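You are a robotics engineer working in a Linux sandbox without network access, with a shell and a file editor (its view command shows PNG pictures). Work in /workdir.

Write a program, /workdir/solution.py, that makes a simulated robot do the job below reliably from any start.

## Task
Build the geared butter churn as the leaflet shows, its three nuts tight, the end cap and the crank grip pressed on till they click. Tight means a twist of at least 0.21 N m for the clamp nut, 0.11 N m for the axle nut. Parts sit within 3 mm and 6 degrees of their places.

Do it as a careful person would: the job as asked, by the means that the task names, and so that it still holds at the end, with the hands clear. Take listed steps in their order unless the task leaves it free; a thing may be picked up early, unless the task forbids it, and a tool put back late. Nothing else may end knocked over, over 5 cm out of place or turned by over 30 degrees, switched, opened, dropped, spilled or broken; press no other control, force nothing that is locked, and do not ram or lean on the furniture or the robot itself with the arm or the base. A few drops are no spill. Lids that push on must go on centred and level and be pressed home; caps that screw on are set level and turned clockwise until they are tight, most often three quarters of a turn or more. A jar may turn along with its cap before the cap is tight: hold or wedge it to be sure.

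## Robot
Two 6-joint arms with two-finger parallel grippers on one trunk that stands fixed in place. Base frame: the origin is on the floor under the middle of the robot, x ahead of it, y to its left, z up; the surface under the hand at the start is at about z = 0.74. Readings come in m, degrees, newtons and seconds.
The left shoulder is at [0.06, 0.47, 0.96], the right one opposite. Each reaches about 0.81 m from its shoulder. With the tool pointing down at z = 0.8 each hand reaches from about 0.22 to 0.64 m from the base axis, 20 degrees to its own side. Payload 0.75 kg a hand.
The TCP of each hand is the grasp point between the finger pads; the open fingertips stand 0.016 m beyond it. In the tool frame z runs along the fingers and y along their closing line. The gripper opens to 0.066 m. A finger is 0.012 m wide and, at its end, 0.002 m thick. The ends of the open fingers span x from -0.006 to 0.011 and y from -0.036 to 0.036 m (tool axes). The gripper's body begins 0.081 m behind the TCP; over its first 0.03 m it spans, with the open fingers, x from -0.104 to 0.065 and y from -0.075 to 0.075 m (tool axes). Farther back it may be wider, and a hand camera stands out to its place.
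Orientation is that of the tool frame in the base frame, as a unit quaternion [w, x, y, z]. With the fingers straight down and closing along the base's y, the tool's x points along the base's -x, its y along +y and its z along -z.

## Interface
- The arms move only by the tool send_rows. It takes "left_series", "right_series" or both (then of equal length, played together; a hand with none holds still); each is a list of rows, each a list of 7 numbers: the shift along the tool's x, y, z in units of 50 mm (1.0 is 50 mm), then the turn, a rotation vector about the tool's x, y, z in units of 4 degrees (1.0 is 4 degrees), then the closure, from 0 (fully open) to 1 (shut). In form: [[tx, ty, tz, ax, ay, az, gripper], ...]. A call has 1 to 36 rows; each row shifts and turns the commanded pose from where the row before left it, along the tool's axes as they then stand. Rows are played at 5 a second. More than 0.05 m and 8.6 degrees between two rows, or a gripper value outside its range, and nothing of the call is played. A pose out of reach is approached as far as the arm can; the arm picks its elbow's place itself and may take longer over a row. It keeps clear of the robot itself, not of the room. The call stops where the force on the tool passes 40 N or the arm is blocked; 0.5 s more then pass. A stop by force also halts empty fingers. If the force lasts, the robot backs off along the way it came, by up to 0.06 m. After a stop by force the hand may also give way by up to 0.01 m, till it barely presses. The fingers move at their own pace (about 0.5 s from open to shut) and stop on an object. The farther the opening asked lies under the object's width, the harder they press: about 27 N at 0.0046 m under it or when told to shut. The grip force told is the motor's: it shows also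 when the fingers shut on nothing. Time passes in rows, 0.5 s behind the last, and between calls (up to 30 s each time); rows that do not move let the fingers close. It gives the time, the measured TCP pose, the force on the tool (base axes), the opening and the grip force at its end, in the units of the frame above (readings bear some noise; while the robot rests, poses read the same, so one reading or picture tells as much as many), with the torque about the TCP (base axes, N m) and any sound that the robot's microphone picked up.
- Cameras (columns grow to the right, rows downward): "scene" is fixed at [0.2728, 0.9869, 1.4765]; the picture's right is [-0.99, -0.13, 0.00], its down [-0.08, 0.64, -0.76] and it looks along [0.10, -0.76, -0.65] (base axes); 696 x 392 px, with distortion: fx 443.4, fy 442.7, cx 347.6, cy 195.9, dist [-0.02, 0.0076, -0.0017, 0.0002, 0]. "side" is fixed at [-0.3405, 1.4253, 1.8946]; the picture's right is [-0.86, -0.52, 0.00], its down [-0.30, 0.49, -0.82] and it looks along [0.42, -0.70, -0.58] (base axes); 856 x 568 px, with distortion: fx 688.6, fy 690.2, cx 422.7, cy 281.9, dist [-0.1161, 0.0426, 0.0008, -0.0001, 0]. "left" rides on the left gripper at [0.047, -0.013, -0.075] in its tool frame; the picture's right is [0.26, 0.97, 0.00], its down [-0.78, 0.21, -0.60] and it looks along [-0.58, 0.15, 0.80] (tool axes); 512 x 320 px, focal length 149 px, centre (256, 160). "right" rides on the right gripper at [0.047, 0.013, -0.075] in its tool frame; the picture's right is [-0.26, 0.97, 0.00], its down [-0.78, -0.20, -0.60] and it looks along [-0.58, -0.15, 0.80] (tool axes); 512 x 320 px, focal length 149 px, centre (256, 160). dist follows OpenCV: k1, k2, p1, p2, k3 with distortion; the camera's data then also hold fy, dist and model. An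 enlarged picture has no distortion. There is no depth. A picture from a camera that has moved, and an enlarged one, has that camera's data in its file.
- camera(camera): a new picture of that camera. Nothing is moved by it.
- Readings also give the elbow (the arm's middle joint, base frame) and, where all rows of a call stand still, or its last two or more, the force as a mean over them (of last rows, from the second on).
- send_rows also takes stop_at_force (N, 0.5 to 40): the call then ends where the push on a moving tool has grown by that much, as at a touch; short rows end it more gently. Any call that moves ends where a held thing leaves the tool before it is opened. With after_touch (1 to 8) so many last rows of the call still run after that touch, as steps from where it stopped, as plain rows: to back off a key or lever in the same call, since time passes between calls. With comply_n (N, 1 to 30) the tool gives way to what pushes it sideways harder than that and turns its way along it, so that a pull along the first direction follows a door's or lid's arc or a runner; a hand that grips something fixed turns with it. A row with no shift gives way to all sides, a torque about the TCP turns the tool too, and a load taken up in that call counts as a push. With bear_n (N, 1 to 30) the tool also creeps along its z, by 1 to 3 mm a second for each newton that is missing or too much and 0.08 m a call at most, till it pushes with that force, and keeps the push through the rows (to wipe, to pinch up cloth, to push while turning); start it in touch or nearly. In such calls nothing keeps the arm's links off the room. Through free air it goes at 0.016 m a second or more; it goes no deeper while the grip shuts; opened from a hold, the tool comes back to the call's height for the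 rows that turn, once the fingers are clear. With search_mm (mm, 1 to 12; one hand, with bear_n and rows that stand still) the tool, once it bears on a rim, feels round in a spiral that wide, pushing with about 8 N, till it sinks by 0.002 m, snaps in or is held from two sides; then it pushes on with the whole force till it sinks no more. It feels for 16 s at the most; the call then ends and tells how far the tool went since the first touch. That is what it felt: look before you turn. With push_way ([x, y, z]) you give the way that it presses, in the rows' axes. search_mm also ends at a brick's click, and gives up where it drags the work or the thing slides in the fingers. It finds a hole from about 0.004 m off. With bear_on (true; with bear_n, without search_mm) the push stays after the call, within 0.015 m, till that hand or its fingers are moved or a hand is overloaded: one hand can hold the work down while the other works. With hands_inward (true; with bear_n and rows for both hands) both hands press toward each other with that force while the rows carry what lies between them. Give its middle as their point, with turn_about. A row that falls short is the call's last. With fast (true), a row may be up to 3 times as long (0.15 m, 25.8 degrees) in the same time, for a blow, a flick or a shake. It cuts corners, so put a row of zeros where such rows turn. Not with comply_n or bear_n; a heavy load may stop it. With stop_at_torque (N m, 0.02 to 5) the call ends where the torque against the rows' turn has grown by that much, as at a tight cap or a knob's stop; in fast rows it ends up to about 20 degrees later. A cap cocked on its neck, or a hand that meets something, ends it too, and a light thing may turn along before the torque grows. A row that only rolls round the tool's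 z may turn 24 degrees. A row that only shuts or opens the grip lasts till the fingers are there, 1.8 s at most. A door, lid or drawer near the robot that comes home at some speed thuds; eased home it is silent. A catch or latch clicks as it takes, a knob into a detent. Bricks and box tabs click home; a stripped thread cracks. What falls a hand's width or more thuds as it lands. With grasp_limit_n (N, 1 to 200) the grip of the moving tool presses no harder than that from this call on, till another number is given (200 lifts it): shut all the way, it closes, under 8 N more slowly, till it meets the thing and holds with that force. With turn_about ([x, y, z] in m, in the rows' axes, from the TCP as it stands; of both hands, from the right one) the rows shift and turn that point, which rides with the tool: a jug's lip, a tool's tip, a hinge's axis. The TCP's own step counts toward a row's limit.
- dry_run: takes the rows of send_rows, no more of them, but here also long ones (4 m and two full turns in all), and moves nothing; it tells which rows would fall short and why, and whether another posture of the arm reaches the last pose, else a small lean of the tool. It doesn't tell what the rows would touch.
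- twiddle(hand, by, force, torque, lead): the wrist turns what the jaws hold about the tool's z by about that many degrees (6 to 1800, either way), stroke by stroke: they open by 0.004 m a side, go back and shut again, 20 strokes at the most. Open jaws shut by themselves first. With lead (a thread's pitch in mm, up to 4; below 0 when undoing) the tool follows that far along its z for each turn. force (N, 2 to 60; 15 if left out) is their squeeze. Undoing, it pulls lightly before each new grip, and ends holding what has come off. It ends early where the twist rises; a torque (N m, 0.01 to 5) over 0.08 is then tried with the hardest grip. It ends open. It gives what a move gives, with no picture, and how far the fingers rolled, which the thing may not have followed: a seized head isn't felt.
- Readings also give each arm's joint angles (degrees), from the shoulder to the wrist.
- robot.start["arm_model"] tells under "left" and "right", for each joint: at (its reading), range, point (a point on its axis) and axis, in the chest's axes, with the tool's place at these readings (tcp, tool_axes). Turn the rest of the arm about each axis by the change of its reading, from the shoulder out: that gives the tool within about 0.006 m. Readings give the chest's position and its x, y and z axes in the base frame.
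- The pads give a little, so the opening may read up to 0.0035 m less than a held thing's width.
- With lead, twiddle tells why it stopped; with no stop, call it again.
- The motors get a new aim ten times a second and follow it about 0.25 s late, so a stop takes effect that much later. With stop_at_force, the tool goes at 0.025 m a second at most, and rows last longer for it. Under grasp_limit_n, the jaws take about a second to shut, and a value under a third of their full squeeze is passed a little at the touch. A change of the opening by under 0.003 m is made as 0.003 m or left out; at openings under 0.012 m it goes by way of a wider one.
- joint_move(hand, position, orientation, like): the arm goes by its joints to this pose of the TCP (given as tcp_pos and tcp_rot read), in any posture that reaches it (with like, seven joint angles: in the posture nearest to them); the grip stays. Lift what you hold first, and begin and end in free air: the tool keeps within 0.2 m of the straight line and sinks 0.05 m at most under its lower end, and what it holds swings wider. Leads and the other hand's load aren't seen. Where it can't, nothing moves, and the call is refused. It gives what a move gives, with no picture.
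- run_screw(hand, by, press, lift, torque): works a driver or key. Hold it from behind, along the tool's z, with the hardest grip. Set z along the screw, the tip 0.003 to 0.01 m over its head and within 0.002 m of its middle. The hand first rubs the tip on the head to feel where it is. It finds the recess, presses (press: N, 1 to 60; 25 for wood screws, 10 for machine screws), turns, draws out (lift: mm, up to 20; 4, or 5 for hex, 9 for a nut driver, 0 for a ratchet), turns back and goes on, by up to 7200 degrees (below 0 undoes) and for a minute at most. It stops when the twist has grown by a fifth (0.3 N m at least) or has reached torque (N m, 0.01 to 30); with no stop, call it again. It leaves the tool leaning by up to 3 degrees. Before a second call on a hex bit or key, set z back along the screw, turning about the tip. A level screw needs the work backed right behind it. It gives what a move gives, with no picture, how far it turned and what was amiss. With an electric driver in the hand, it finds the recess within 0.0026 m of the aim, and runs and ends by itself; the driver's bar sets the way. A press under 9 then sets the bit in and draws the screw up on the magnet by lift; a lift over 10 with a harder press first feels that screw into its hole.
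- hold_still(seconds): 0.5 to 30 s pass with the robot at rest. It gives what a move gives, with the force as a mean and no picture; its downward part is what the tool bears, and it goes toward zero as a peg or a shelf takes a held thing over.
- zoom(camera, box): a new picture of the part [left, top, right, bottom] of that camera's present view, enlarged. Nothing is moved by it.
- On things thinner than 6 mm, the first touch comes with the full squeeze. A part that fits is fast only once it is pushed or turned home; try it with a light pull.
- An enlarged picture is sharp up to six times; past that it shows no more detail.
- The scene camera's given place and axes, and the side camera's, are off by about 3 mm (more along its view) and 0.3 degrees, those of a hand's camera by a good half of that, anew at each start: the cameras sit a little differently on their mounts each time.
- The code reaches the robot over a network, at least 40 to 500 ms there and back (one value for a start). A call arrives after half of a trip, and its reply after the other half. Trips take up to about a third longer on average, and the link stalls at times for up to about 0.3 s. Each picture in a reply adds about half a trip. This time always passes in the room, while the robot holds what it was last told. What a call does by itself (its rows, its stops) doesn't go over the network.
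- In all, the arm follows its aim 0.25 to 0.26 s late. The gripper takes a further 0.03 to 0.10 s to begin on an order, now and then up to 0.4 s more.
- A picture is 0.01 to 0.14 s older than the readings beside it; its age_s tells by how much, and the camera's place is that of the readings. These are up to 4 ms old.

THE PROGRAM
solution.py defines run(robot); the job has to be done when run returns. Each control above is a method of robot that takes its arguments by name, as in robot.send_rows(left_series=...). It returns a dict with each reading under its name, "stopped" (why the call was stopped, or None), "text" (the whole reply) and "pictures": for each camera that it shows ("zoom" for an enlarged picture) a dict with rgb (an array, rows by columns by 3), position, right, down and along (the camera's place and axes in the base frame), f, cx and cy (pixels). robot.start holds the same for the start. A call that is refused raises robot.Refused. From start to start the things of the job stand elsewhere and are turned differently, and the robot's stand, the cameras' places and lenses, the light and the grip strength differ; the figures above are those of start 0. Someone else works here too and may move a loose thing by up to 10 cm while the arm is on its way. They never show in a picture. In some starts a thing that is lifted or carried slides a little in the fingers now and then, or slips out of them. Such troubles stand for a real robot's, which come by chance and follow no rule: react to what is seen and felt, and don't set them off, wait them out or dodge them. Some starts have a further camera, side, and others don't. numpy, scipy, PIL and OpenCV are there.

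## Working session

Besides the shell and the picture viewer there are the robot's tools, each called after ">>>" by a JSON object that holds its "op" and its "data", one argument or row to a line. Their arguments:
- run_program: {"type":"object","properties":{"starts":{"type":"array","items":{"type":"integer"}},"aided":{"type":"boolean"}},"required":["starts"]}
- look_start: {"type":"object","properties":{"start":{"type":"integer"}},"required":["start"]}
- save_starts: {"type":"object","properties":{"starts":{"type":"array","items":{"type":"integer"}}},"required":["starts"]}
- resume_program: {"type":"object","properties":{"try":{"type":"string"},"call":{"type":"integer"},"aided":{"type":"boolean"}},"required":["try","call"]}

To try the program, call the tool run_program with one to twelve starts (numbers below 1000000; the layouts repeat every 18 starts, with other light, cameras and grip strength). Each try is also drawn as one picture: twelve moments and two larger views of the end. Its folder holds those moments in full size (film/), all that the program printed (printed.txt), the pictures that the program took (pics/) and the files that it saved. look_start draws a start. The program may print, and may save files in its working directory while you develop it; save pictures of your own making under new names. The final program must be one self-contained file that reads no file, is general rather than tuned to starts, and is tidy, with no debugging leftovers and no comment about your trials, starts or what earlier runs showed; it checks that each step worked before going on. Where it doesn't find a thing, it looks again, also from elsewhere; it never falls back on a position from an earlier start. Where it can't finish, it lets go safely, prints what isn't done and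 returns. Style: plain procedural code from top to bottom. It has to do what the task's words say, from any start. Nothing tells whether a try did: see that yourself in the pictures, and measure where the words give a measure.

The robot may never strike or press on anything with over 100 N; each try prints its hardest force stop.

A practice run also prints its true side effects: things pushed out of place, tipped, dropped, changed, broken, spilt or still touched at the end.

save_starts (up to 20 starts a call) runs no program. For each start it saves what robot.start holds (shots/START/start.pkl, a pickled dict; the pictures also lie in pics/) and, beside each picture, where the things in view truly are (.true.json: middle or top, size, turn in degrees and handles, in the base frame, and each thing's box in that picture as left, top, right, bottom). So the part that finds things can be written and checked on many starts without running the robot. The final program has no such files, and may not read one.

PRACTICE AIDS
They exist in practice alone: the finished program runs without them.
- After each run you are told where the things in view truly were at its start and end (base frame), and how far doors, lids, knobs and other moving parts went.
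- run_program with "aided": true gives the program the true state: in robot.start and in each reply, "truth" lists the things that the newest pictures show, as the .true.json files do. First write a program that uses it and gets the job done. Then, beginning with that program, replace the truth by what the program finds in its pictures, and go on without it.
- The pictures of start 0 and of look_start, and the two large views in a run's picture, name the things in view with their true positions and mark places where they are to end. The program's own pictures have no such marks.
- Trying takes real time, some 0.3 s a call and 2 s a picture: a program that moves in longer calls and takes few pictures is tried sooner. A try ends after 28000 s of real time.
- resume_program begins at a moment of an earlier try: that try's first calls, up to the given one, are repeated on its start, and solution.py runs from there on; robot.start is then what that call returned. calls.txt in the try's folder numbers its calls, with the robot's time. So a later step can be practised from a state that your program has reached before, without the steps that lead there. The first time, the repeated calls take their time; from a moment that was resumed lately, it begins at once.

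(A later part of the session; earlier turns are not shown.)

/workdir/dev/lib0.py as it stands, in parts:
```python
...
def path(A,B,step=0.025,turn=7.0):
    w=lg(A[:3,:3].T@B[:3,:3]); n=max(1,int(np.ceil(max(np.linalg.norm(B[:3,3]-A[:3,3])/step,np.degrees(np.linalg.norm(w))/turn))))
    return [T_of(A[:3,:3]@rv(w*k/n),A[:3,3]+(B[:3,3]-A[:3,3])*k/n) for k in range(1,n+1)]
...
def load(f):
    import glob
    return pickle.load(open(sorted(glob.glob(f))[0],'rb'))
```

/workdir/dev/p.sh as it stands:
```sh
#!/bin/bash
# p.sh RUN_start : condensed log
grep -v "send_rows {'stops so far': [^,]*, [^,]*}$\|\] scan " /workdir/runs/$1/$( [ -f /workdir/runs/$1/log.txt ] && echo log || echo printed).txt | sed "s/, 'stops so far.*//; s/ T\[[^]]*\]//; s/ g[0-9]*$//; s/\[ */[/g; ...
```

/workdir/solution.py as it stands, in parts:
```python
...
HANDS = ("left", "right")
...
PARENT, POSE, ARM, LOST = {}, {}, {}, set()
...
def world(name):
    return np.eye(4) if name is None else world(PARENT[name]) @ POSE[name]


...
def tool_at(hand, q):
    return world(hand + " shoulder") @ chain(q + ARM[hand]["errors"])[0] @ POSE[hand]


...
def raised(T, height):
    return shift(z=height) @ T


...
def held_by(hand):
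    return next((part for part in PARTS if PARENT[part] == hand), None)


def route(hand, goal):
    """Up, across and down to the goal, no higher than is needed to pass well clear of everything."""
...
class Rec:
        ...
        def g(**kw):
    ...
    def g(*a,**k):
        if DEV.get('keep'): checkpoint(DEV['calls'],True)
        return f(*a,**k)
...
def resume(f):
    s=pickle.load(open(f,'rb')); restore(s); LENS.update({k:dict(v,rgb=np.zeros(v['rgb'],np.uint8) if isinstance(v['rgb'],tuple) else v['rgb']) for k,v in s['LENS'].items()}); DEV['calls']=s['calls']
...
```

```bash
cd /workdir; dev/p.sh 035_start33 170 | sed -n '/STEP 12/,$p' | head -70; cat dev/ov.py
```

```text
[922 1084s] STEP 12 large gear real 1378
Setback: the large gear lies otherwise than it seemed
[927 1095s] RECOVER
[948 1121s] took right large gear tilt 0 in hand [0.8 -0.1 1. 0.1 0.2 -0.2] w21.1
[957 1132s] set down large gear [2.3 1.9 -0. -0. 0. 0.9] [342. 22.] err [-1. -1. -0.] yaw 20/20 tilt 0/0
[978 1162s] took left large gear tilt 1 in hand [0.3 0.2 -1.3 -0.2 0.3 0.2] w21.1
[1005 1187s] lower large gear from 40.0 [0.2 0.1 0. 0.2 0. -0.3] F[-1.1, 1.2, 3.5] w21.1
[1009 1191s] seated large gear [0.2 -0. 0.1] 0.4 deg err [-2. 6. -2.] yaw 64/64 tilt 0/0
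[1009 1191s] STEP 13 axle nut real 1499
[1026 1214s] took right axle nut tilt 1 in hand [0.4 -0.2 1.6 0.4 0.7 -0.1] w23.0
[1036 1227s] set down axle nut [5.8 2.8 0. -0. 0. -0.2] [326. 23.] err [-1. -1. 0.] yaw 39/67 tilt 0/0
[1053 1253s] took left axle nut tilt -1 in hand [0.6 0.1 -1.6 0.1 -0.2 -0. ] w23.5
[1067 1269s] lower axle nut from 11.7 [-0.3 0.4 6.4 0.4 0.1 -0.3] F[-0.2, 2.0, 1.9] w24.0
[1071 1272s] seated axle nut [0.1 0. 7.1] 0.2 deg err [-1. 4. -1.] yaw 60/81 tilt 0/0
[1171 1389s] run down axle nut 1.5 idle 0.08
19 27 29 [1185 1404s] seated axle nut [-0. 0.3 1.4] 0.2 deg err [-2. 4. -1.] yaw 62/96 tilt 0/0
[1185 1404s] STEP 14 crank grip real 1844
[1210 1439s] took left crank grip tilt -1 in hand [-3.3 0.4 -3. -0.6 -1.3 -0.3] w21.1
[1219 1450s] set down crank grip [0.1 0.5 -0.5 -0.4 -0.1 0.3] [363. 13.] err [-1. 3. -1.] yaw -112/-97 tilt 87/86
[1231 1470s] took left crank grip tilt 43 in hand [-0.5 -0.3 -1.6 0. -0.2 0.8] w21.1
[1245 1493s] set down crank grip [-0.3 1.7 -0. 0. -0. 0. ] [440. 382.] err [-2. 5. -0.] yaw -154/-36 tilt 0/0
[1268 1519s] took left crank grip tilt 2 in hand [4.1 -1.1 7.4 1.9 1.1 -1.3] w20.9
[1290 1541s] lower crank grip from 18.0 [7.2 5.6 18.2 1.1 -1.2 0.1] F[5.3, -4.3, 7.2] w20.4
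[1303 1553s] lower crank grip from 18.1 [2.8 7.6 18.6 1.1 -0.5 0.2] F[-4.1, 4.2, 7.0] w20.4
[1316 1565s] lower crank grip from 18.5 [4.5 4.1 18.4 0.7 -0.9 -0.2] F[-4.0, 3.0, 4.5] w20.4
[1329 1577s] lower crank grip from 18.4 [3.7 4.9 18.9 1. -0.6 -0.2] F[-5.3, 3.9, 2.6] w20.4
[1342 1589s] lower crank grip from 18.9 [5.2 3.8 18.8 0.6 -1. 0.1] F[-2.8, 1.3, 7.3] w20.4
[1355 1601s] lower crank grip from 18.8 [3.8 5.8 18.9 1.2 -0.6 -0.1] F[-3.7, 3.6, 5.0] w20.4
[1368 1614s] lower crank grip from 18.8 [2.9 7.2 18.9 1.1 -0.6 -0.1] F[-2.1, 2.7, 7.7] w20.4
[1381 1626s] lower crank grip from 18.9 [2.8 5.6 19. 1. -0.8 -0.4] F[-5.1, 5.2, 6.4] w20.4
[1394 1638s] lower crank grip from 19.0 [4.6 4.3 18.8 0.7 -0.8 -0. ] F[-1.9, 2.0, 6.1] w20.4
[1407 1651s] lower crank grip from 18.8 [3.8 6.1 18.8 1.2 -0.9 -0.4] F[-5.1, 4.7, 7.1] w20.4
Setback: the crank grip doesn't go on
[1408 1652s] RECOVER
[1425 1672s] set down crank grip [19.2 12.1 -0. -0. 0. -1.3] [359. 72.] err [-4. 2. -0.] yaw 157/-91 tilt 0/0
[1454 1708s] took left crank grip tilt -5 in hand [-9.4 -5.3 -2.7 8.6 0.3 -0.4] w20.2
[1455 1710s] send_rows {'stopped': 'stopped in row 6 (left hand): the held thing left the tool; the commanded p'}
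Setback: stopped in row 6 (left hand): the held thing left the tool; the commanded pose is now the measured one
[1455 1710s] RECOVER
[1500 1760s] took right crank grip tilt 44 in hand [0.1 -0.5 0.5 0.4 0. 0.6] w21.1
[1510 1779s] set down crank grip [2. 0.6 -0. 0. -0. -0.5] [342. 21.] err [-2. -0. -0.] yaw -177/-166 tilt 0/0
[1525 1804s] took left crank grip tilt -1 in hand [0.4 0.4 1.3 -0.5 -0.3 -0. ] w21.1
[1548 1827s] lower crank grip from 18.0 [-0.4 0.5 1.5 -0. -0. 0.2] F[-3.3, 2.0, 4.0] w21.1
[1549 1828s] send_rows {'heard': 'snap'}
[1549 1828s] bear 8 z 937.7 F[-0.7, -0.4, 12.4] w21.1
[1553 1832s] seated crank grip [0.1 0.9 1.5] 0.1 deg err [-2. 2. 0.] yaw -159/-148 tilt 0/0
import sys; sys.path.insert(0,'/workdir/dev')
import os,glob,numpy as np
from PIL import Image
from lib0 import sheet
d=glob.glob('/workdir/runs/%s*'%sys.argv[1])[0]
ims=[np.array(Image.open('%s/o%03d.jpg'%(d,int(k))).resize((512,320))) for k in sys.argv[2:]]
if os.path.exists('/tmp/a.png'): os.remove('/tmp/a.png')
sheet(ims,'/tmp/a.png',3 if len(ims)>4 else 2)
```

```bash
cd /workdir; sed -n 100,122p runs/035_start29/v.txt | cut -c1-200; ls runs/035_start29/pics | head -3; ls runs/035_start29/o*.pkl | head; sed -n 210,226p runs/035_start29/calls.txt | cut -c1-160
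```

```text
[178 233s] took left seal ring tilt 0 in hand [ 1.9 -0.1  1.1  0.   0.1 -0.1] w8.4
[180 240s]  o74 left seal ring m0.83 n1889 z2.0 d [-0.1 -0.1 -0.1 -0.  -0.1 -0.1] s3
[181 240s]  o75 left stand m0.70 n1428 z2.0 d [ 0.1  0.4  1.5 -0.   0.1  0. ] s2
[182 240s]  o76 left jar m0.57 n1762 z3.1 d [ 0.1 -0.3 -0.8  0.  -0.1 -0.1] s8
[184 242s]  o77 left seal ring m0.82 n1896 z2.0 d [-0.  -0.1 -0.1 -0.  -0.1 -0. ] s4
[185 242s]  o78 left stand m0.67 n1452 z1.9 d [ 0.1  0.3  0.2  0.   0.1 -0.1] s3
[186 242s]  o79 left jar m0.56 n1788 z3.0 d [ 0.  -0.1 -0.2  0.  -0.  -0. ] s2
[194 254s] lower seal ring from 8.0 [-0.6 -0.6  1.2  0.3  0.2  0.1] F[-2.9, 2.1, 2.8] T[-0.07, 0.0, 0.08] w8.4 g33
[198 258s]  o80 left seal ring m0.81 n2149 z2.3 d [-1.4 -0.8  0.8 -0.  -0.1 -0.2] s3
[198 258s] seated seal ring [-0.6 -0.4  0.3] 0.1 deg  err [-5. -3. -2.] yaw 115/43 tilt 0/0
[198 258s]   truth seal ring [0.5, 0.289, 0.862] yaw 43.0 tilt 0 [0.856, 0.868]
[198 258s] STEP 4 gear plate real 300
[202 271s]  o81 right gear plate m0.27 n1337 z1.9 d [ 9.1 -1.7  2.8  0.2 -2.  -0.1] s16
[202 271s]     wide m0.71 [11.3 -6.9  6.4  1.9 -1.8 -0.6]
[204 273s]  o82 right gear plate m0.72 n1321 z1.8 d [ 0.3 -0.4  0.5  0.2 -0.1  0.1] s3
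[213 283s]  o83 right gear plate m0.75 n1065 z1.3 d [-0.8  0.1  0.3  0.2  0.4 -0. ] s1
[213 283s] took right gear plate tilt 30 in hand [-0.1 -0.1 -1.  -0.1  0.5 -0.1] w21.2
[215 289s]  o84 right gear plate m0.72 n1090 z1.3 d [-0. -0. -0.  0.  0.  0.] s0
[222 299s]  o85 right gear plate m0.27 n1299 z2.1 d [-0.9 -6.1 -0.2 -0.3 -0.1 -1. ] s3
[222 299s] RECOVER
[227 306s] identify scene gear plate [318. 150.] False  36 36 16 15 14 14 14 13 27 26 27 13 14 15 14 14 14 36 22 22 12 18 19 18 15 13 25 25 25 11 17 18 19 7 8 22
[227 306s] scan scene missing ['gear plate']
[229 306s] identify side gear plate [318. 153.] False  29 29 10 12 13 13 8 9 23 23 23 10 11 13 14 14 13 30 24 23 12 12 16 15 14 13 22 26 25 15 13 14 14 11 9 26
000_left.json
000_left.png
000_right.json
runs/035_start29/o017.pkl
runs/035_start29/o018.pkl
runs/035_start29/o019.pkl
runs/035_start29/o081.pkl
runs/035_start29/o085.pkl
runs/035_start29/o097.pkl
runs/035_start29/o124.pkl
runs/035_start29/o126.pkl
runs/035_start29/o128.pkl
runs/035_start29/o129.pkl
210 280.5 s send_rows
211 281.9 s send_rows
212 283.4 s send_rows
213 283.7 s zoom
214 288.8 s send_rows
215 289.1 s zoom
216 290.7 s send_rows
217 291.9 s send_rows
218 293.1 s send_rows
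219 294.2 s send_rows
220 296.4 s send_rows
221 298.9 s send_rows
222 299.2 s zoom
223 301.1 s send_rows
224 302.2 s send_rows
225 306.3 s send_rows
226 306.6 s camera
```

View /workdir/runs/035_start29/film.png

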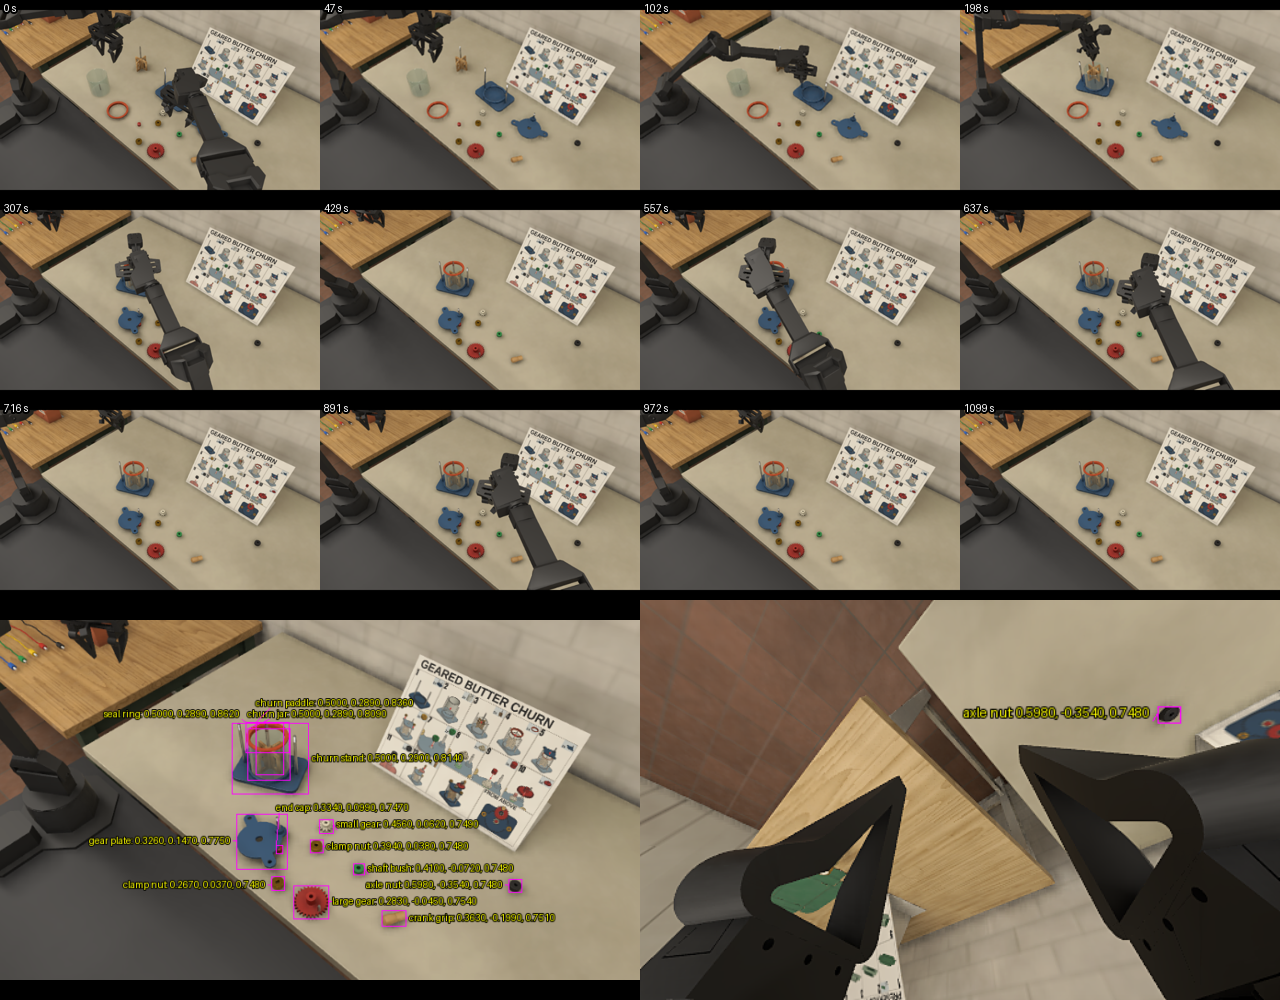

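```bash
cd /workdir; grep -n " at \|identify.*end cap" runs/035_start29/v.txt | cut -c1-200 | head -24
```

```text
9:[8 0s] identify scene end cap [327.  96.] err [-6. -3.  1.] yaw -1/-112 tilt 0/0  93
46:[60 73s]  at stand [573.  84.] err [-3. -3. -3.] yaw 84/-96 tilt 0/0
47:[60 73s]  at jar [353. 396.] err [-5. -5.  0.] yaw 3/-71 tilt 0/0
48:[60 73s]  at paddle [617. 360.] err [-5. -2. -1.] yaw 4/-86 tilt 0/0
49:[60 73s]  at seal ring [321. 232.] err [-4. -3. -0.] yaw -0/-75 tilt 0/0
50:[60 73s]  at gear plate [ 522. -157.] err [-0. -2.  0.] yaw -75/-75 tilt 0/0
51:[60 73s]  at clamp nut 1 [263.  34.] err [-4. -3.  0.] yaw 1/37 tilt 0/0
52:[60 73s]  at clamp nut 2 [391.  35.] err [-3. -3.  0.] yaw -1/116 tilt 0/0
53:[60 73s]  at bush [407. -75.] err [-3. -3.  0.] yaw -0/26 tilt 0/0
54:[60 73s]  at small gear [453.  59.] err [-3. -3. -0.] yaw 18/108 tilt 0/0
55:[60 73s]  at end cap [330.  97.] err [-4. -4.  1.] yaw 0/-112 tilt 0/0
56:[60 73s]  at large gear [280. -48.] err [-3. -3. -0.] yaw 169/168 tilt 0/0
57:[60 73s]  at axle nut [ 597. -357.] err [-1. -3.  0.] yaw 2/156 tilt 0/0
58:[60 73s]  at crank grip [ 382. -214.] err [-2. -3. -0.] yaw -124/-109 tilt 86/86
```

```bash
cd /workdir; awk -F'[[ ]' '$2>=1231 && $2<=1306' runs/035_start33/v.txt | cut -c1-170 | head -60
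```

```text
[1231 1470s]  o266 left crank grip m0.77 n577 z4.5 d [-0.4 -0.6  0.4 -0.  -0.  -0.6] s1
[1231 1470s] took left crank grip tilt 43 in hand [-0.5 -0.3 -1.6  0.  -0.2  0.8] w21.1
[1234 1480s]  o267 left crank grip m0.74 n580 z4.6 d [-0.   0.  -0.   0.  -0.  -0.1] s0
[1245 1493s]  o268 left crank grip m0.75 n499 z4.8 d [-0.4  0.3 -0.8  0.1 -0.2 -0.1] s1
[1245 1493s] set down crank grip [-0.3  1.7 -0.   0.  -0.   0. ] [440. 382.] err [-2.  5. -0.] yaw -154/-36 tilt 0/0
[1248 1499s]  o269 left crank grip m0.77 n508 z4.8 d [ 0.1  0.  -0.5  0.1 -0.1  0. ] s0
[1254 1504s]  o270 left crank grip m0.77 n702 z6.0 d [ 0.  -0.1  0.  -0.1 -0.1 -0.4] s0
[1268 1519s]  o271 left crank grip m0.77 n549 z4.1 d [-0.7  2.2 -0.2 -1.2  0.1  1.2] s6
[1268 1519s]     wide m0.78 [-0.7  2.2 -0.2 -1.1  0.1 -0.1]
[1268 1519s] took left crank grip tilt 2 in hand [ 4.1 -1.1  7.4  1.9  1.1 -1.3] w20.9
[1270 1523s]  o272 left crank grip m0.19 n529 z4.1 d [-0.   0.1 -0.  -0.1 -0.   0. ] s1
[1270 1523s]     wide m0.86 [ 0.4  1.6 -1.5  2.1 -1.1  1.8]
[1271 1523s]  o273 left gear plate m0.67 n526 z3.7 d [ 0.1  0.3 -0.5  0.   0.   0. ] s0
[1272 1523s]  o274 left large gear m0.69 n2053 z4.2 d [-0.9  0.1  1.1  0.   0.2 -0.2] s12
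[1273 1523s] tell_apart large gear left 0.83 0 [0.   0.   0.83]
[1279 1530s]  o275 left crank grip m0.81 n513 z4.2 d [ 0.   0.   0.  -0.  -0.  -0.1] s0
[1280 1530s]  o276 left gear plate m0.66 n593 z4.1 d [-0.1 -0.2 -0.1 -0.  -0.  -0. ] s0
[1281 1530s]  o277 left large gear m0.68 n2047 z4.6 d [ 0.1  0.1 -0.1 -0.1 -0.  -0. ] s0
[1282 1530s] tell_apart large gear left 0.84 0 [0.   0.   0.84]
[1290 1541s]   wriggle 6 sank -0.2 [ 8.2 -4.2 18.1] F[5.3, -4.3, 7.2] T[0.1, 0.17, -0.07] w20.4 g29
[1290 1541s] lower crank grip from 18.0 [ 7.2  5.6 18.2  1.1 -1.2  0.1] F[5.3, -4.3, 7.2] T[0.1, 0.17, -0.07] w20.4 g29
[1292 1542s]  o278 left crank grip m0.49 n511 z4.2 d [-0.  0.  0.  0. -0.  0.] s0
[1292 1542s]     wide m0.83 [-2.2 -0.6  0.3 -0.9  3.  -2.9]
[1293 1542s]  o279 left gear plate m0.65 n588 z3.7 d [-0.1  0.3  0.2 -0.  -0.   0. ] s0
[1294 1542s]  o280 left large gear m0.68 n2024 z4.0 d [ 0.4 -0.2 -0.1 -0.   0.  -1. ] s4
[1295 1542s] tell_apart large gear left 0.85 0 [0.   0.   0.85]
[1303 1553s]   wriggle 6 sank -0.2 [ 8.1  0.7 18.5] F[-4.1, 4.2, 7.0] T[0.01, 0.02, -0.08] w20.4 g29
[1303 1553s] lower crank grip from 18.1 [ 2.8  7.6 18.6  1.1 -0.5  0.2] F[-4.1, 4.2, 7.0] T[0.01, 0.02, -0.08] w20.4 g29
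[1305 1554s]  o281 left crank grip m0.39 n544 z4.1 d [ 0.1 -0.   0.   0.   0.1  0.1] s1
[1305 1554s]     wide m0.77 [ 2.4 -1.8  0.2 -2.6 -3.5  0.1]
[1306 1554s]  o282 left gear plate m0.64 n558 z3.9 d [ 0.1  0.2  0.2  0.  -0.   0. ] s0
```

```bash
cd /workdir; python3 dev/ov.py 035_start33 270 271 272 275 277 278; sed -n 1254,1290p runs/035_start33/calls.txt | tr '\n' ';' | cut -c1-900
```

```text
1254 1504.5 s zoom;1255 1505.8 s send_rows;1256 1507.0 s send_rows;1257 1508.0 s send_rows;1258 1509.0 s send_rows;1259 1510.0 s send_rows;1260 1511.0 s send_rows;1261 1512.2 s send_rows;1262 1513.2 s send_rows;1263 1514.2 s send_rows;1264 1515.2 s send_rows;1265 1516.2 s send_rows;1266 1517.4 s send_rows;1267 1518.8 s send_rows;1268 1518.8 s zoom;1269 1523.4 s send_rows;1270 1523.5 s zoom;1271 1524.0 s zoom;1272 1524.2 s zoom;1273 1524.5 s zoom;1274 1525.9 s send_rows;1275 1526.9 s send_rows;1276 1528.0 s send_rows;1277 1529.0 s send_rows;1278 1530.0 s send_rows;1279 1530.1 s zoom;1280 1530.4 s zoom;1281 1530.6 s zoom;1282 1530.9 s zoom;1283 1532.3 s send_rows;1284 1533.3 s send_rows;1285 1534.3 s send_rows;1286 1535.3 s send_rows;1287 1536.3 s send_rows;1288 1537.3 s send_rows;1289 1538.3 s send_rows;1290 1541.1 s send_rows;
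```

View /tmp/a.png

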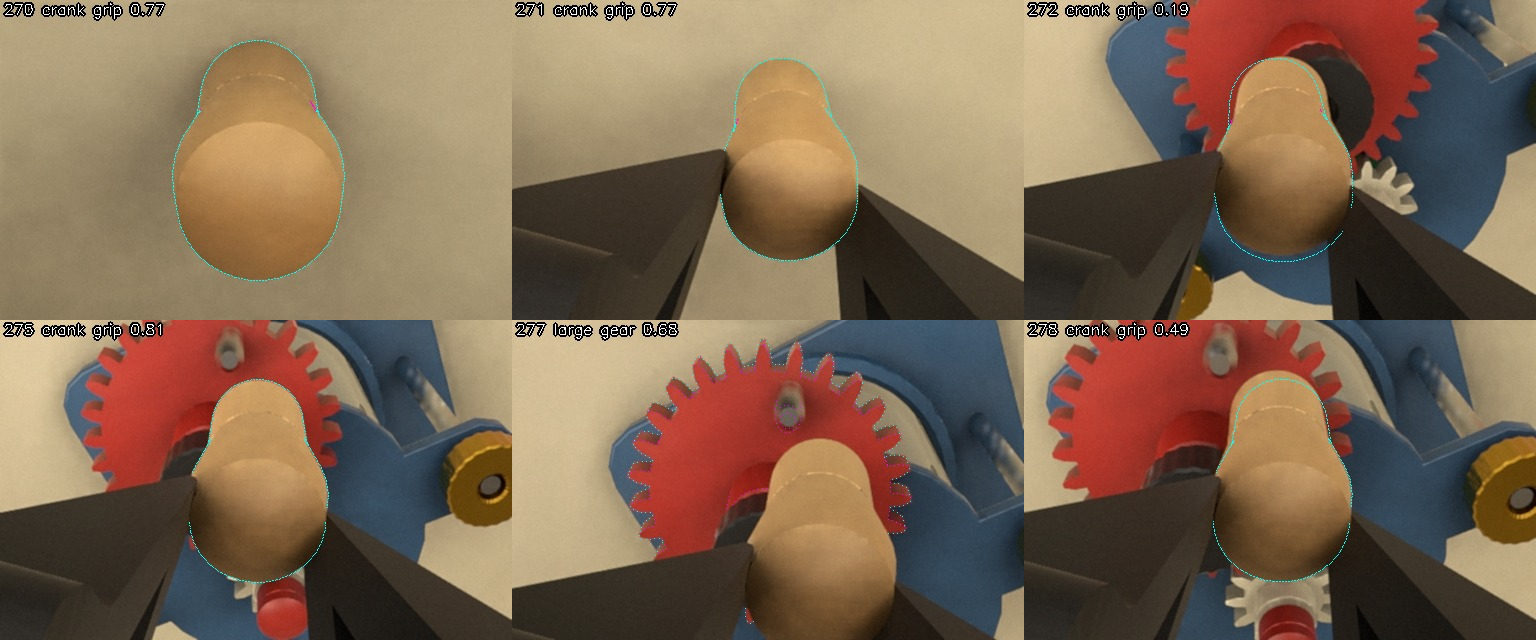

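```bash
cd /workdir; python3 - <<'E'
import pickle,glob,numpy as np,os
np.set_printoptions(precision=1,suppress=True,linewidth=200)
fs=sorted((int(os.path.basename(f)[:-4]),f) for f in glob.glob('runs/035_start33/cp/[0-9]*.pkl'))
for n,f in fs:
    if 1185<=n<=1460:
        a=pickle.load(open(f,'rb'))['ARM']['left']; print(n,a['joints'],a['bias'],a['aim']-a['joints'])
E
```

```text
1186 [-41.3  16.5  85.7   0.6  76.4 -66.3] [ 0.1 -0.4  0.1 -0.8 -0.2  0.4] [ 0.1 -1.2 -0.5 -0.8  0.4  0.4]
1187 [-41.3  16.5  85.3   0.7  77.1 -66.2] [ 0.1 -0.4  0.1 -0.8 -0.2  0.4] [ 0.1 -1.1 -0.1 -0.8 -0.2  0.4]
1191 [-41.6  13.3  90.1   0.9  75.   -2. ] [ 0.2 -0.5 -0.1 -0.8  0.   0.5] [-0.  -1.   0.2 -0.8  0.   0.7]
1192 [-41.7  13.2  90.2   0.9  75.   -2. ] [ 0.2 -0.5 -0.1 -0.8  0.   0.5] [ 0.1 -0.9  0.1 -0.8 -0.   0.6]
1196 [-68.5  51.1  62.3   0.8  64.8   9.4] [ 0.2 -1.1  0.2 -1.2  0.1  0.2] [ 0.2 -1.2  0.6 -1.2 -0.1  0. ]
1207 [-68.7  52.9  63.9   1.3  61.4   9. ] [-0.1 -0.8 -0.3 -1.3  0.2  0.3] [-0.1 -0.8 -0.1 -1.4  0.2  0.4]
1210 [-68.7  51.4  63.9   1.4  63.9   9.1] [-0.1 -1.3 -0.4 -1.3  0.   0.3] [-0.1 -1.9 -0.6 -1.4 -0.1  0.4]
1216 [-59.4  49.2  71.5  -0.5  58.5 -40.2] [-0.2 -0.8  0.1 -1.2  0.1  0.3] [-0.2 -0.8  0.1 -1.1 -0.2  0.3]
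1219 [-59.3  46.7  70.4  -0.6  63.  -40.1] [-0.2 -0.8  0.1 -1.2  0.1  0.3] [-0.2 -2.3  0.5 -1.1 -0.8 -0.1]
1220 [-59.4  46.1  70.4  -0.4  62.2 -40.3] [-0.2 -0.8  0.1 -1.2  0.1  0.3] [-0.2 -1.7  0.4 -1.2 -0.   0.1]
1225 [ -72.6   38.   102.    75.9   33.7 -117. ] [-0.3 -0.6 -0.5 -1.2 -0.4  0.5] [-0.7 -0.7 -0.9 -1.5 -0.2  0.8]
1228 [ -72.7   41.6  101.2   78.7   33.2 -120.7] [-0.4 -0.5 -0.5 -1.1 -0.5 -0.1] [-0.4  0.  -0.5 -1.1 -0.6 -0.3]
1231 [ -72.7   38.9  101.6   75.7   33.4 -117.3] [-0.4 -0.6 -0.5 -1.5 -0.4  0.5] [-0.4 -1.3 -0.1 -1.7 -0.2  0.8]
1242 [-15.5  54.4  67.6   3.3  99.1   1.2] [ 1.   4.   1.8 -2.3 -2.3  2.3] [ 1.   4.   1.9 -2.3 -2.5  2.2]
1245 [-15.5  51.2  67.5   3.4 103.2   1.2] [ 1.   4.   1.8 -2.3 -2.3  2.3] [ 1.1  2.9  2.6 -2.3 -2.9  2.5]
1246 [-15.5  50.8  67.5   3.3 103.1   1.4] [ 1.   4.   1.8 -2.3 -2.3  2.3] [ 1.   3.2  2.6 -2.2 -2.7  2.3]
1254 [-14.1  21.8 110.3   1.6  45.4 -11.8] [ 1.4  4.   1.6 -4.  -2.7  4. ] [ 1.4  5.4  1.7 -4.7 -2.7  4.4]
1265 [-14.2  24.7 111.1   2.4  41.1 -12.2] [ 1.4  4.   1.5 -4.  -2.6  4. ] [ 1.4  5.7  1.5 -5.4 -2.6  5. ]
1268 [-14.2  21.3 110.7   3.   44.7 -12.2] [ 1.5  4.   1.5 -4.  -2.6  4. ] [ 1.5  4.1  1.1 -4.9 -2.5  4.4]
1408 [-43.4  11.5  93.    6.4  73.4 -13. ] [ 3.2  1.2  3.3 -4.  -3.   4. ] [ 3.2  0.3  3.1 -5.6 -3.6  4.1]
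1410 [-44.3  10.2  83.4   7.8  84.7 -12. ] [ 3.2  1.2  3.3 -4.  -3.   4. ] [ 4.1  0.2  3.  -5.7 -2.9  4.2]
1412 [-44.3  10.2  83.4   7.8  84.7 -12. ] [ 3.2  1.2  3.3 -4.  -3.   4. ] [ 4.1  0.2  3.1 -5.7 -3.   4.2]
1422 [-56.7  40.3  80.3   7.5  56.4  -3.9] [ 1.   0.5  2.3 -4.  -3.1  4. ] [ 1.   0.5  2.4 -7.  -3.3  4. ]
1426 [-58.4  31.9  62.2  10.8  84.    2.2] [ 1.   0.5  2.3 -4.  -3.1  4. ] [ 2.5 -2.1  4.3 -5.9 -4.1  2.3]
1427 [-58.5  31.9  62.   11.   84.1   2.2] [ 1.   0.5  2.3 -4.  -3.1  4. ] [ 2.6 -2.1  4.5 -6.1 -4.3  2.4]
1431 [-43.8  12.7  88.7   2.6  75.2  -1.9] [ 3.   0.9  3.4 -4.  -3.1  4. ] [ 3.6  0.4  3.9 -5.8 -3.2  3.8]
1432 [-43.8  12.6  88.8   2.6  75.2  -2. ] [ 3.   0.9  3.4 -4.  -3.1  4. ] [ 3.6  0.5  3.9 -5.8 -3.2  3.9]
1440 [-54.1  40.   79.1   3.9  59.6  42.9] [ 0.9  0.4  2.7 -4.  -3.1  3.9] [ 0.9  0.3  2.2 -7.1 -2.9  4.1]
1451 [-54.   42.3  79.7   4.3  56.2  42.8] [ 0.9  0.8  2.6 -4.  -3.1  4. ] [ 0.9  0.8  2.6 -7.4 -3.2  4. ]
1454 [-54.   40.8  79.7   6.6  58.4  43.5] [ 0.9  0.3  2.5 -4.  -3.   3.8] [ 0.9 -0.4  2.  -6.6 -2.8  3.8]
1455 [-55.5  31.6  67.7   7.9  79.5  46.3] [ 0.9  0.3  2.5 -4.  -3.   3.8] [0. 0. 0. 0. 0. 0.]
1456 [-55.4  31.7  67.6   7.8  79.6  46.4] [ 0.9  0.3  2.5 -4.  -3.   3.8] [-0.1 -0.1  0.1  0.1 -0.1 -0.1]
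1460 [-53.7  35.1  46.8  -3.7  98.   59.3] [ 0.9  0.3  2.5 -4.  -3.   3.8] [ 0.2 -0.1  0.7 -0.2 -0.9  0.5]
```

```bash
cd /workdir; cat > /tmp/t.py <<'E'
import os; os.chdir('/tmp/fake')
exec(open('/workdir/solution.py').read()); resume('/workdir/runs/035_start33/cp/1231.pkl')
np.set_printoptions(precision=0)
s=pickle.load(open('/workdir/runs/035_start33/cp/1242.pkl','rb'))
goal=raised(tool_at('left',s['ARM']['left']['joints']),0.02)
r=route('left',goal); print(len(r)); print(np.array(r)[::3])
E
python3 /tmp/t.py; python3 - <<'E'
import pickle,glob,numpy as np,os
np.set_printoptions(precision=1,suppress=True,linewidth=200)
for d in sorted(glob.glob('/workdir/runs/03[45]_start*')):
    fs=sorted((int(os.path.basename(f)[:-4]),f) for f in glob.glob(d+'/cp/[0-9]*.pkl'))
    B={h:[] for h in('left','right')}
    for n,f in fs:
        s=pickle.load(open(f,'rb'))
        for h in B: B[h].append(s['ARM'][h]['bias'])
    print(d[-11:],*[str(np.abs(B[h]).max(0))+str(np.median(B[h],0)) for h in B])
E
```

```text
31
[[ -73.   35.  102.   71.   34. -111.]
 [ -73.   25.  100.   57.   40.  -94.]
 [ -73.   17.   94.   47.   49.  -79.]
 [ -68.   17.   87.   41.   59.  -68.]
 [ -54.   23.   78.   31.   78.  -49.]
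 [ -39.   29.   68.   21.   98.  -29.]
 [ -25.   35.   59.   11.  117.  -10.]
 [ -16.   38.   53.    4.  130.    3.]
 [ -15.   41.   62.    4.  119.    2.]
 [ -15.   45.   67.    3.  109.    2.]
 [ -15.   52.   68.    3.  101.    1.]]
034_start22 [2.4 2.7 4.  2.5 1.2 3.4][-0.1 -0.1 -0.1  0.5 -0.2 -0.1] [1.3 1.3 2.3 1.3 0.8 1.4][ 0.9 -0.4 -0.7 -1.2  0.1  1. ]
034_start23 [2.3 1.7 1.9 1.4 2.  1.1][ 0.  -0.3  0.1  0.2 -0.   0. ] [1.  1.9 2.9 1.4 1.6 1.1][ 0.5 -0.5 -0.5 -1.1  0.   0.7]
034_start24 [0.6 1.6 2.  1.4 1.1 0.9][-0.1 -0.4  0.2  0.9 -0.2 -0.4] [0.6 1.7 1.6 1.4 1.5 1. ][ 0.3 -0.4 -0.4 -0.6  0.4  0.4]
034_start25 [0.9 1.1 0.8 2.1 0.6 1.1][ 0.1 -0.5  0.1  0.7 -0.4  0.1] [0.9 0.5 0.6 1.3 0.2 1. ][ 0.9 -0.5 -0.6 -1.3  0.1  0.7]
034_start26 [3.6 4.  4.  4.  4.  4. ][ 0.  -0.1 -0.2  0.   0.1  0.2] [0.6 0.9 0.9 1.4 0.5 1.1][ 0.5 -0.3 -0.9 -1.3  0.5  0.9]
034_start27 [1.  1.9 2.4 2.3 1.5 1.9][-0.1 -0.2 -0.2  0.5  0.  -0.3] [1.  1.4 1.3 1.3 0.8 1.1][ 0.5 -0.6 -0.3 -1.1  0.2  0.7]
035_start28 [1.3 1.1 1.2 2.7 1.1 2.3][-0.2 -0.1 -0.5  0.6  0.3 -0.2] [0.9 1.2 1.  1.  0.4 1.1][ 0.6 -0.1 -0.3 -0.6  0.   0.7]
035_start29 [0.7 1.4 1.3 1.3 0.7 0.8][-0.3 -0.4 -0.2  0.8  0.  -0.3] [1.  1.2 1.3 1.4 0.9 1.2][ 0.6 -0.4 -0.7 -1.2  0.1  0.7]
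035_start30 [0.5 2.  2.  1.3 1.5 1. ][ 0.  -0.4  0.5  0.  -0.2  0.1] [1.  1.3 1.  1.4 0.6 1.3][ 0.8 -0.3 -1.  -1.4  0.6  1. ]
035_start31 [1.1 1.7 1.  2.1 1.1 1.6][-0.1 -0.4 -0.   0.5 -0.1 -0.3] [1.  1.2 1.1 2.6 0.6 2. ][ 0.5 -0.4 -0.8 -1.3  0.2  0.7]
035_start32 [0.8 1.8 1.7 1.5 1.3 1. ][-0.3 -0.8  0.   1.1 -0.1 -0.4] [1.1 1.6 0.9 1.6 0.9 1.2][ 0.7 -0.7 -0.4 -1.2  0.2  0.7]
035_start33 [3.2 4.  3.4 4.  3.1 4. ][ 0.  -0.3  0.  -0.4 -0.1  0.3] [0.9 1.9 1.8 1.5 1.4 1.1][ 0.6 -1.2  0.1 -0.9  0.   0.7]
```

```bash
cd /workdir; dev/p.sh 035_start33 150 | grep -B2 -A4 "row 3" | head -12; python3 - <<'E'
import os; os.chdir('/tmp/fake')
exec(open('/workdir/solution.py').read())
import glob
for f in ['034_start26/cp/rec1099','034_start27/cp/rec1173','034_start27/cp/rec1196']+[g[14:-4] for g in sorted(glob.glob('/workdir/runs/035_start33/cp/rec*'))]:
    resume('/workdir/runs/%s.pkl'%f)
    for h in HANDS:
        p=held_by(h)
        if p: print(f,h,p,(world(p)[:3,3]*1e3).round(),ARM[h]['opening'])
E
```

```text
[196 237s] STEP 1 jar real 258
[211 254s] took left jar tilt -1 in hand [1.3 -0.9 0.5 0.3 -0.3 -0.2] w2.6
[212 256s] send_rows {'stopped': 'stopped in row 3 (left hand): the held thing left the tool; the commanded p'}
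Setback: stopped in row 3 (left hand): the held thing left the tool; the commanded pose is now the measured one
[212 256s] RECOVER
[229 276s] took left jar tilt -1 in hand [0.5 1.3 1.2 -0.6 -0.5 -0.6] w3.6
[243 293s] lower jar from 12.0 [0.1 -0.4 0.7 -0.2 0.2 0. ] F[-0.6, -0.6, -3.1] w3.6
[247 297s] seated jar [-0.3 -0.3 -0.1] 0.5 deg err [-3. 5. -3.] yaw -19/125 tilt 1/0
034_start26/cp/rec1099 left crank grip [592. 430. 790.] 0.0
034_start27/cp/rec1173 right crank grip [401.   8. 788.] 0.0
034_start27/cp/rec1196 left crank grip [428. -23. 765.] 0.0
035_start33/cp/rec1408 left crank grip [374. 214. 913.] 0.0204
035_start33/cp/rec1455 left crank grip [367.  73. 894.] 0.0
035_start33/cp/rec212 left jar [437. 497. 837.] 0.0
```

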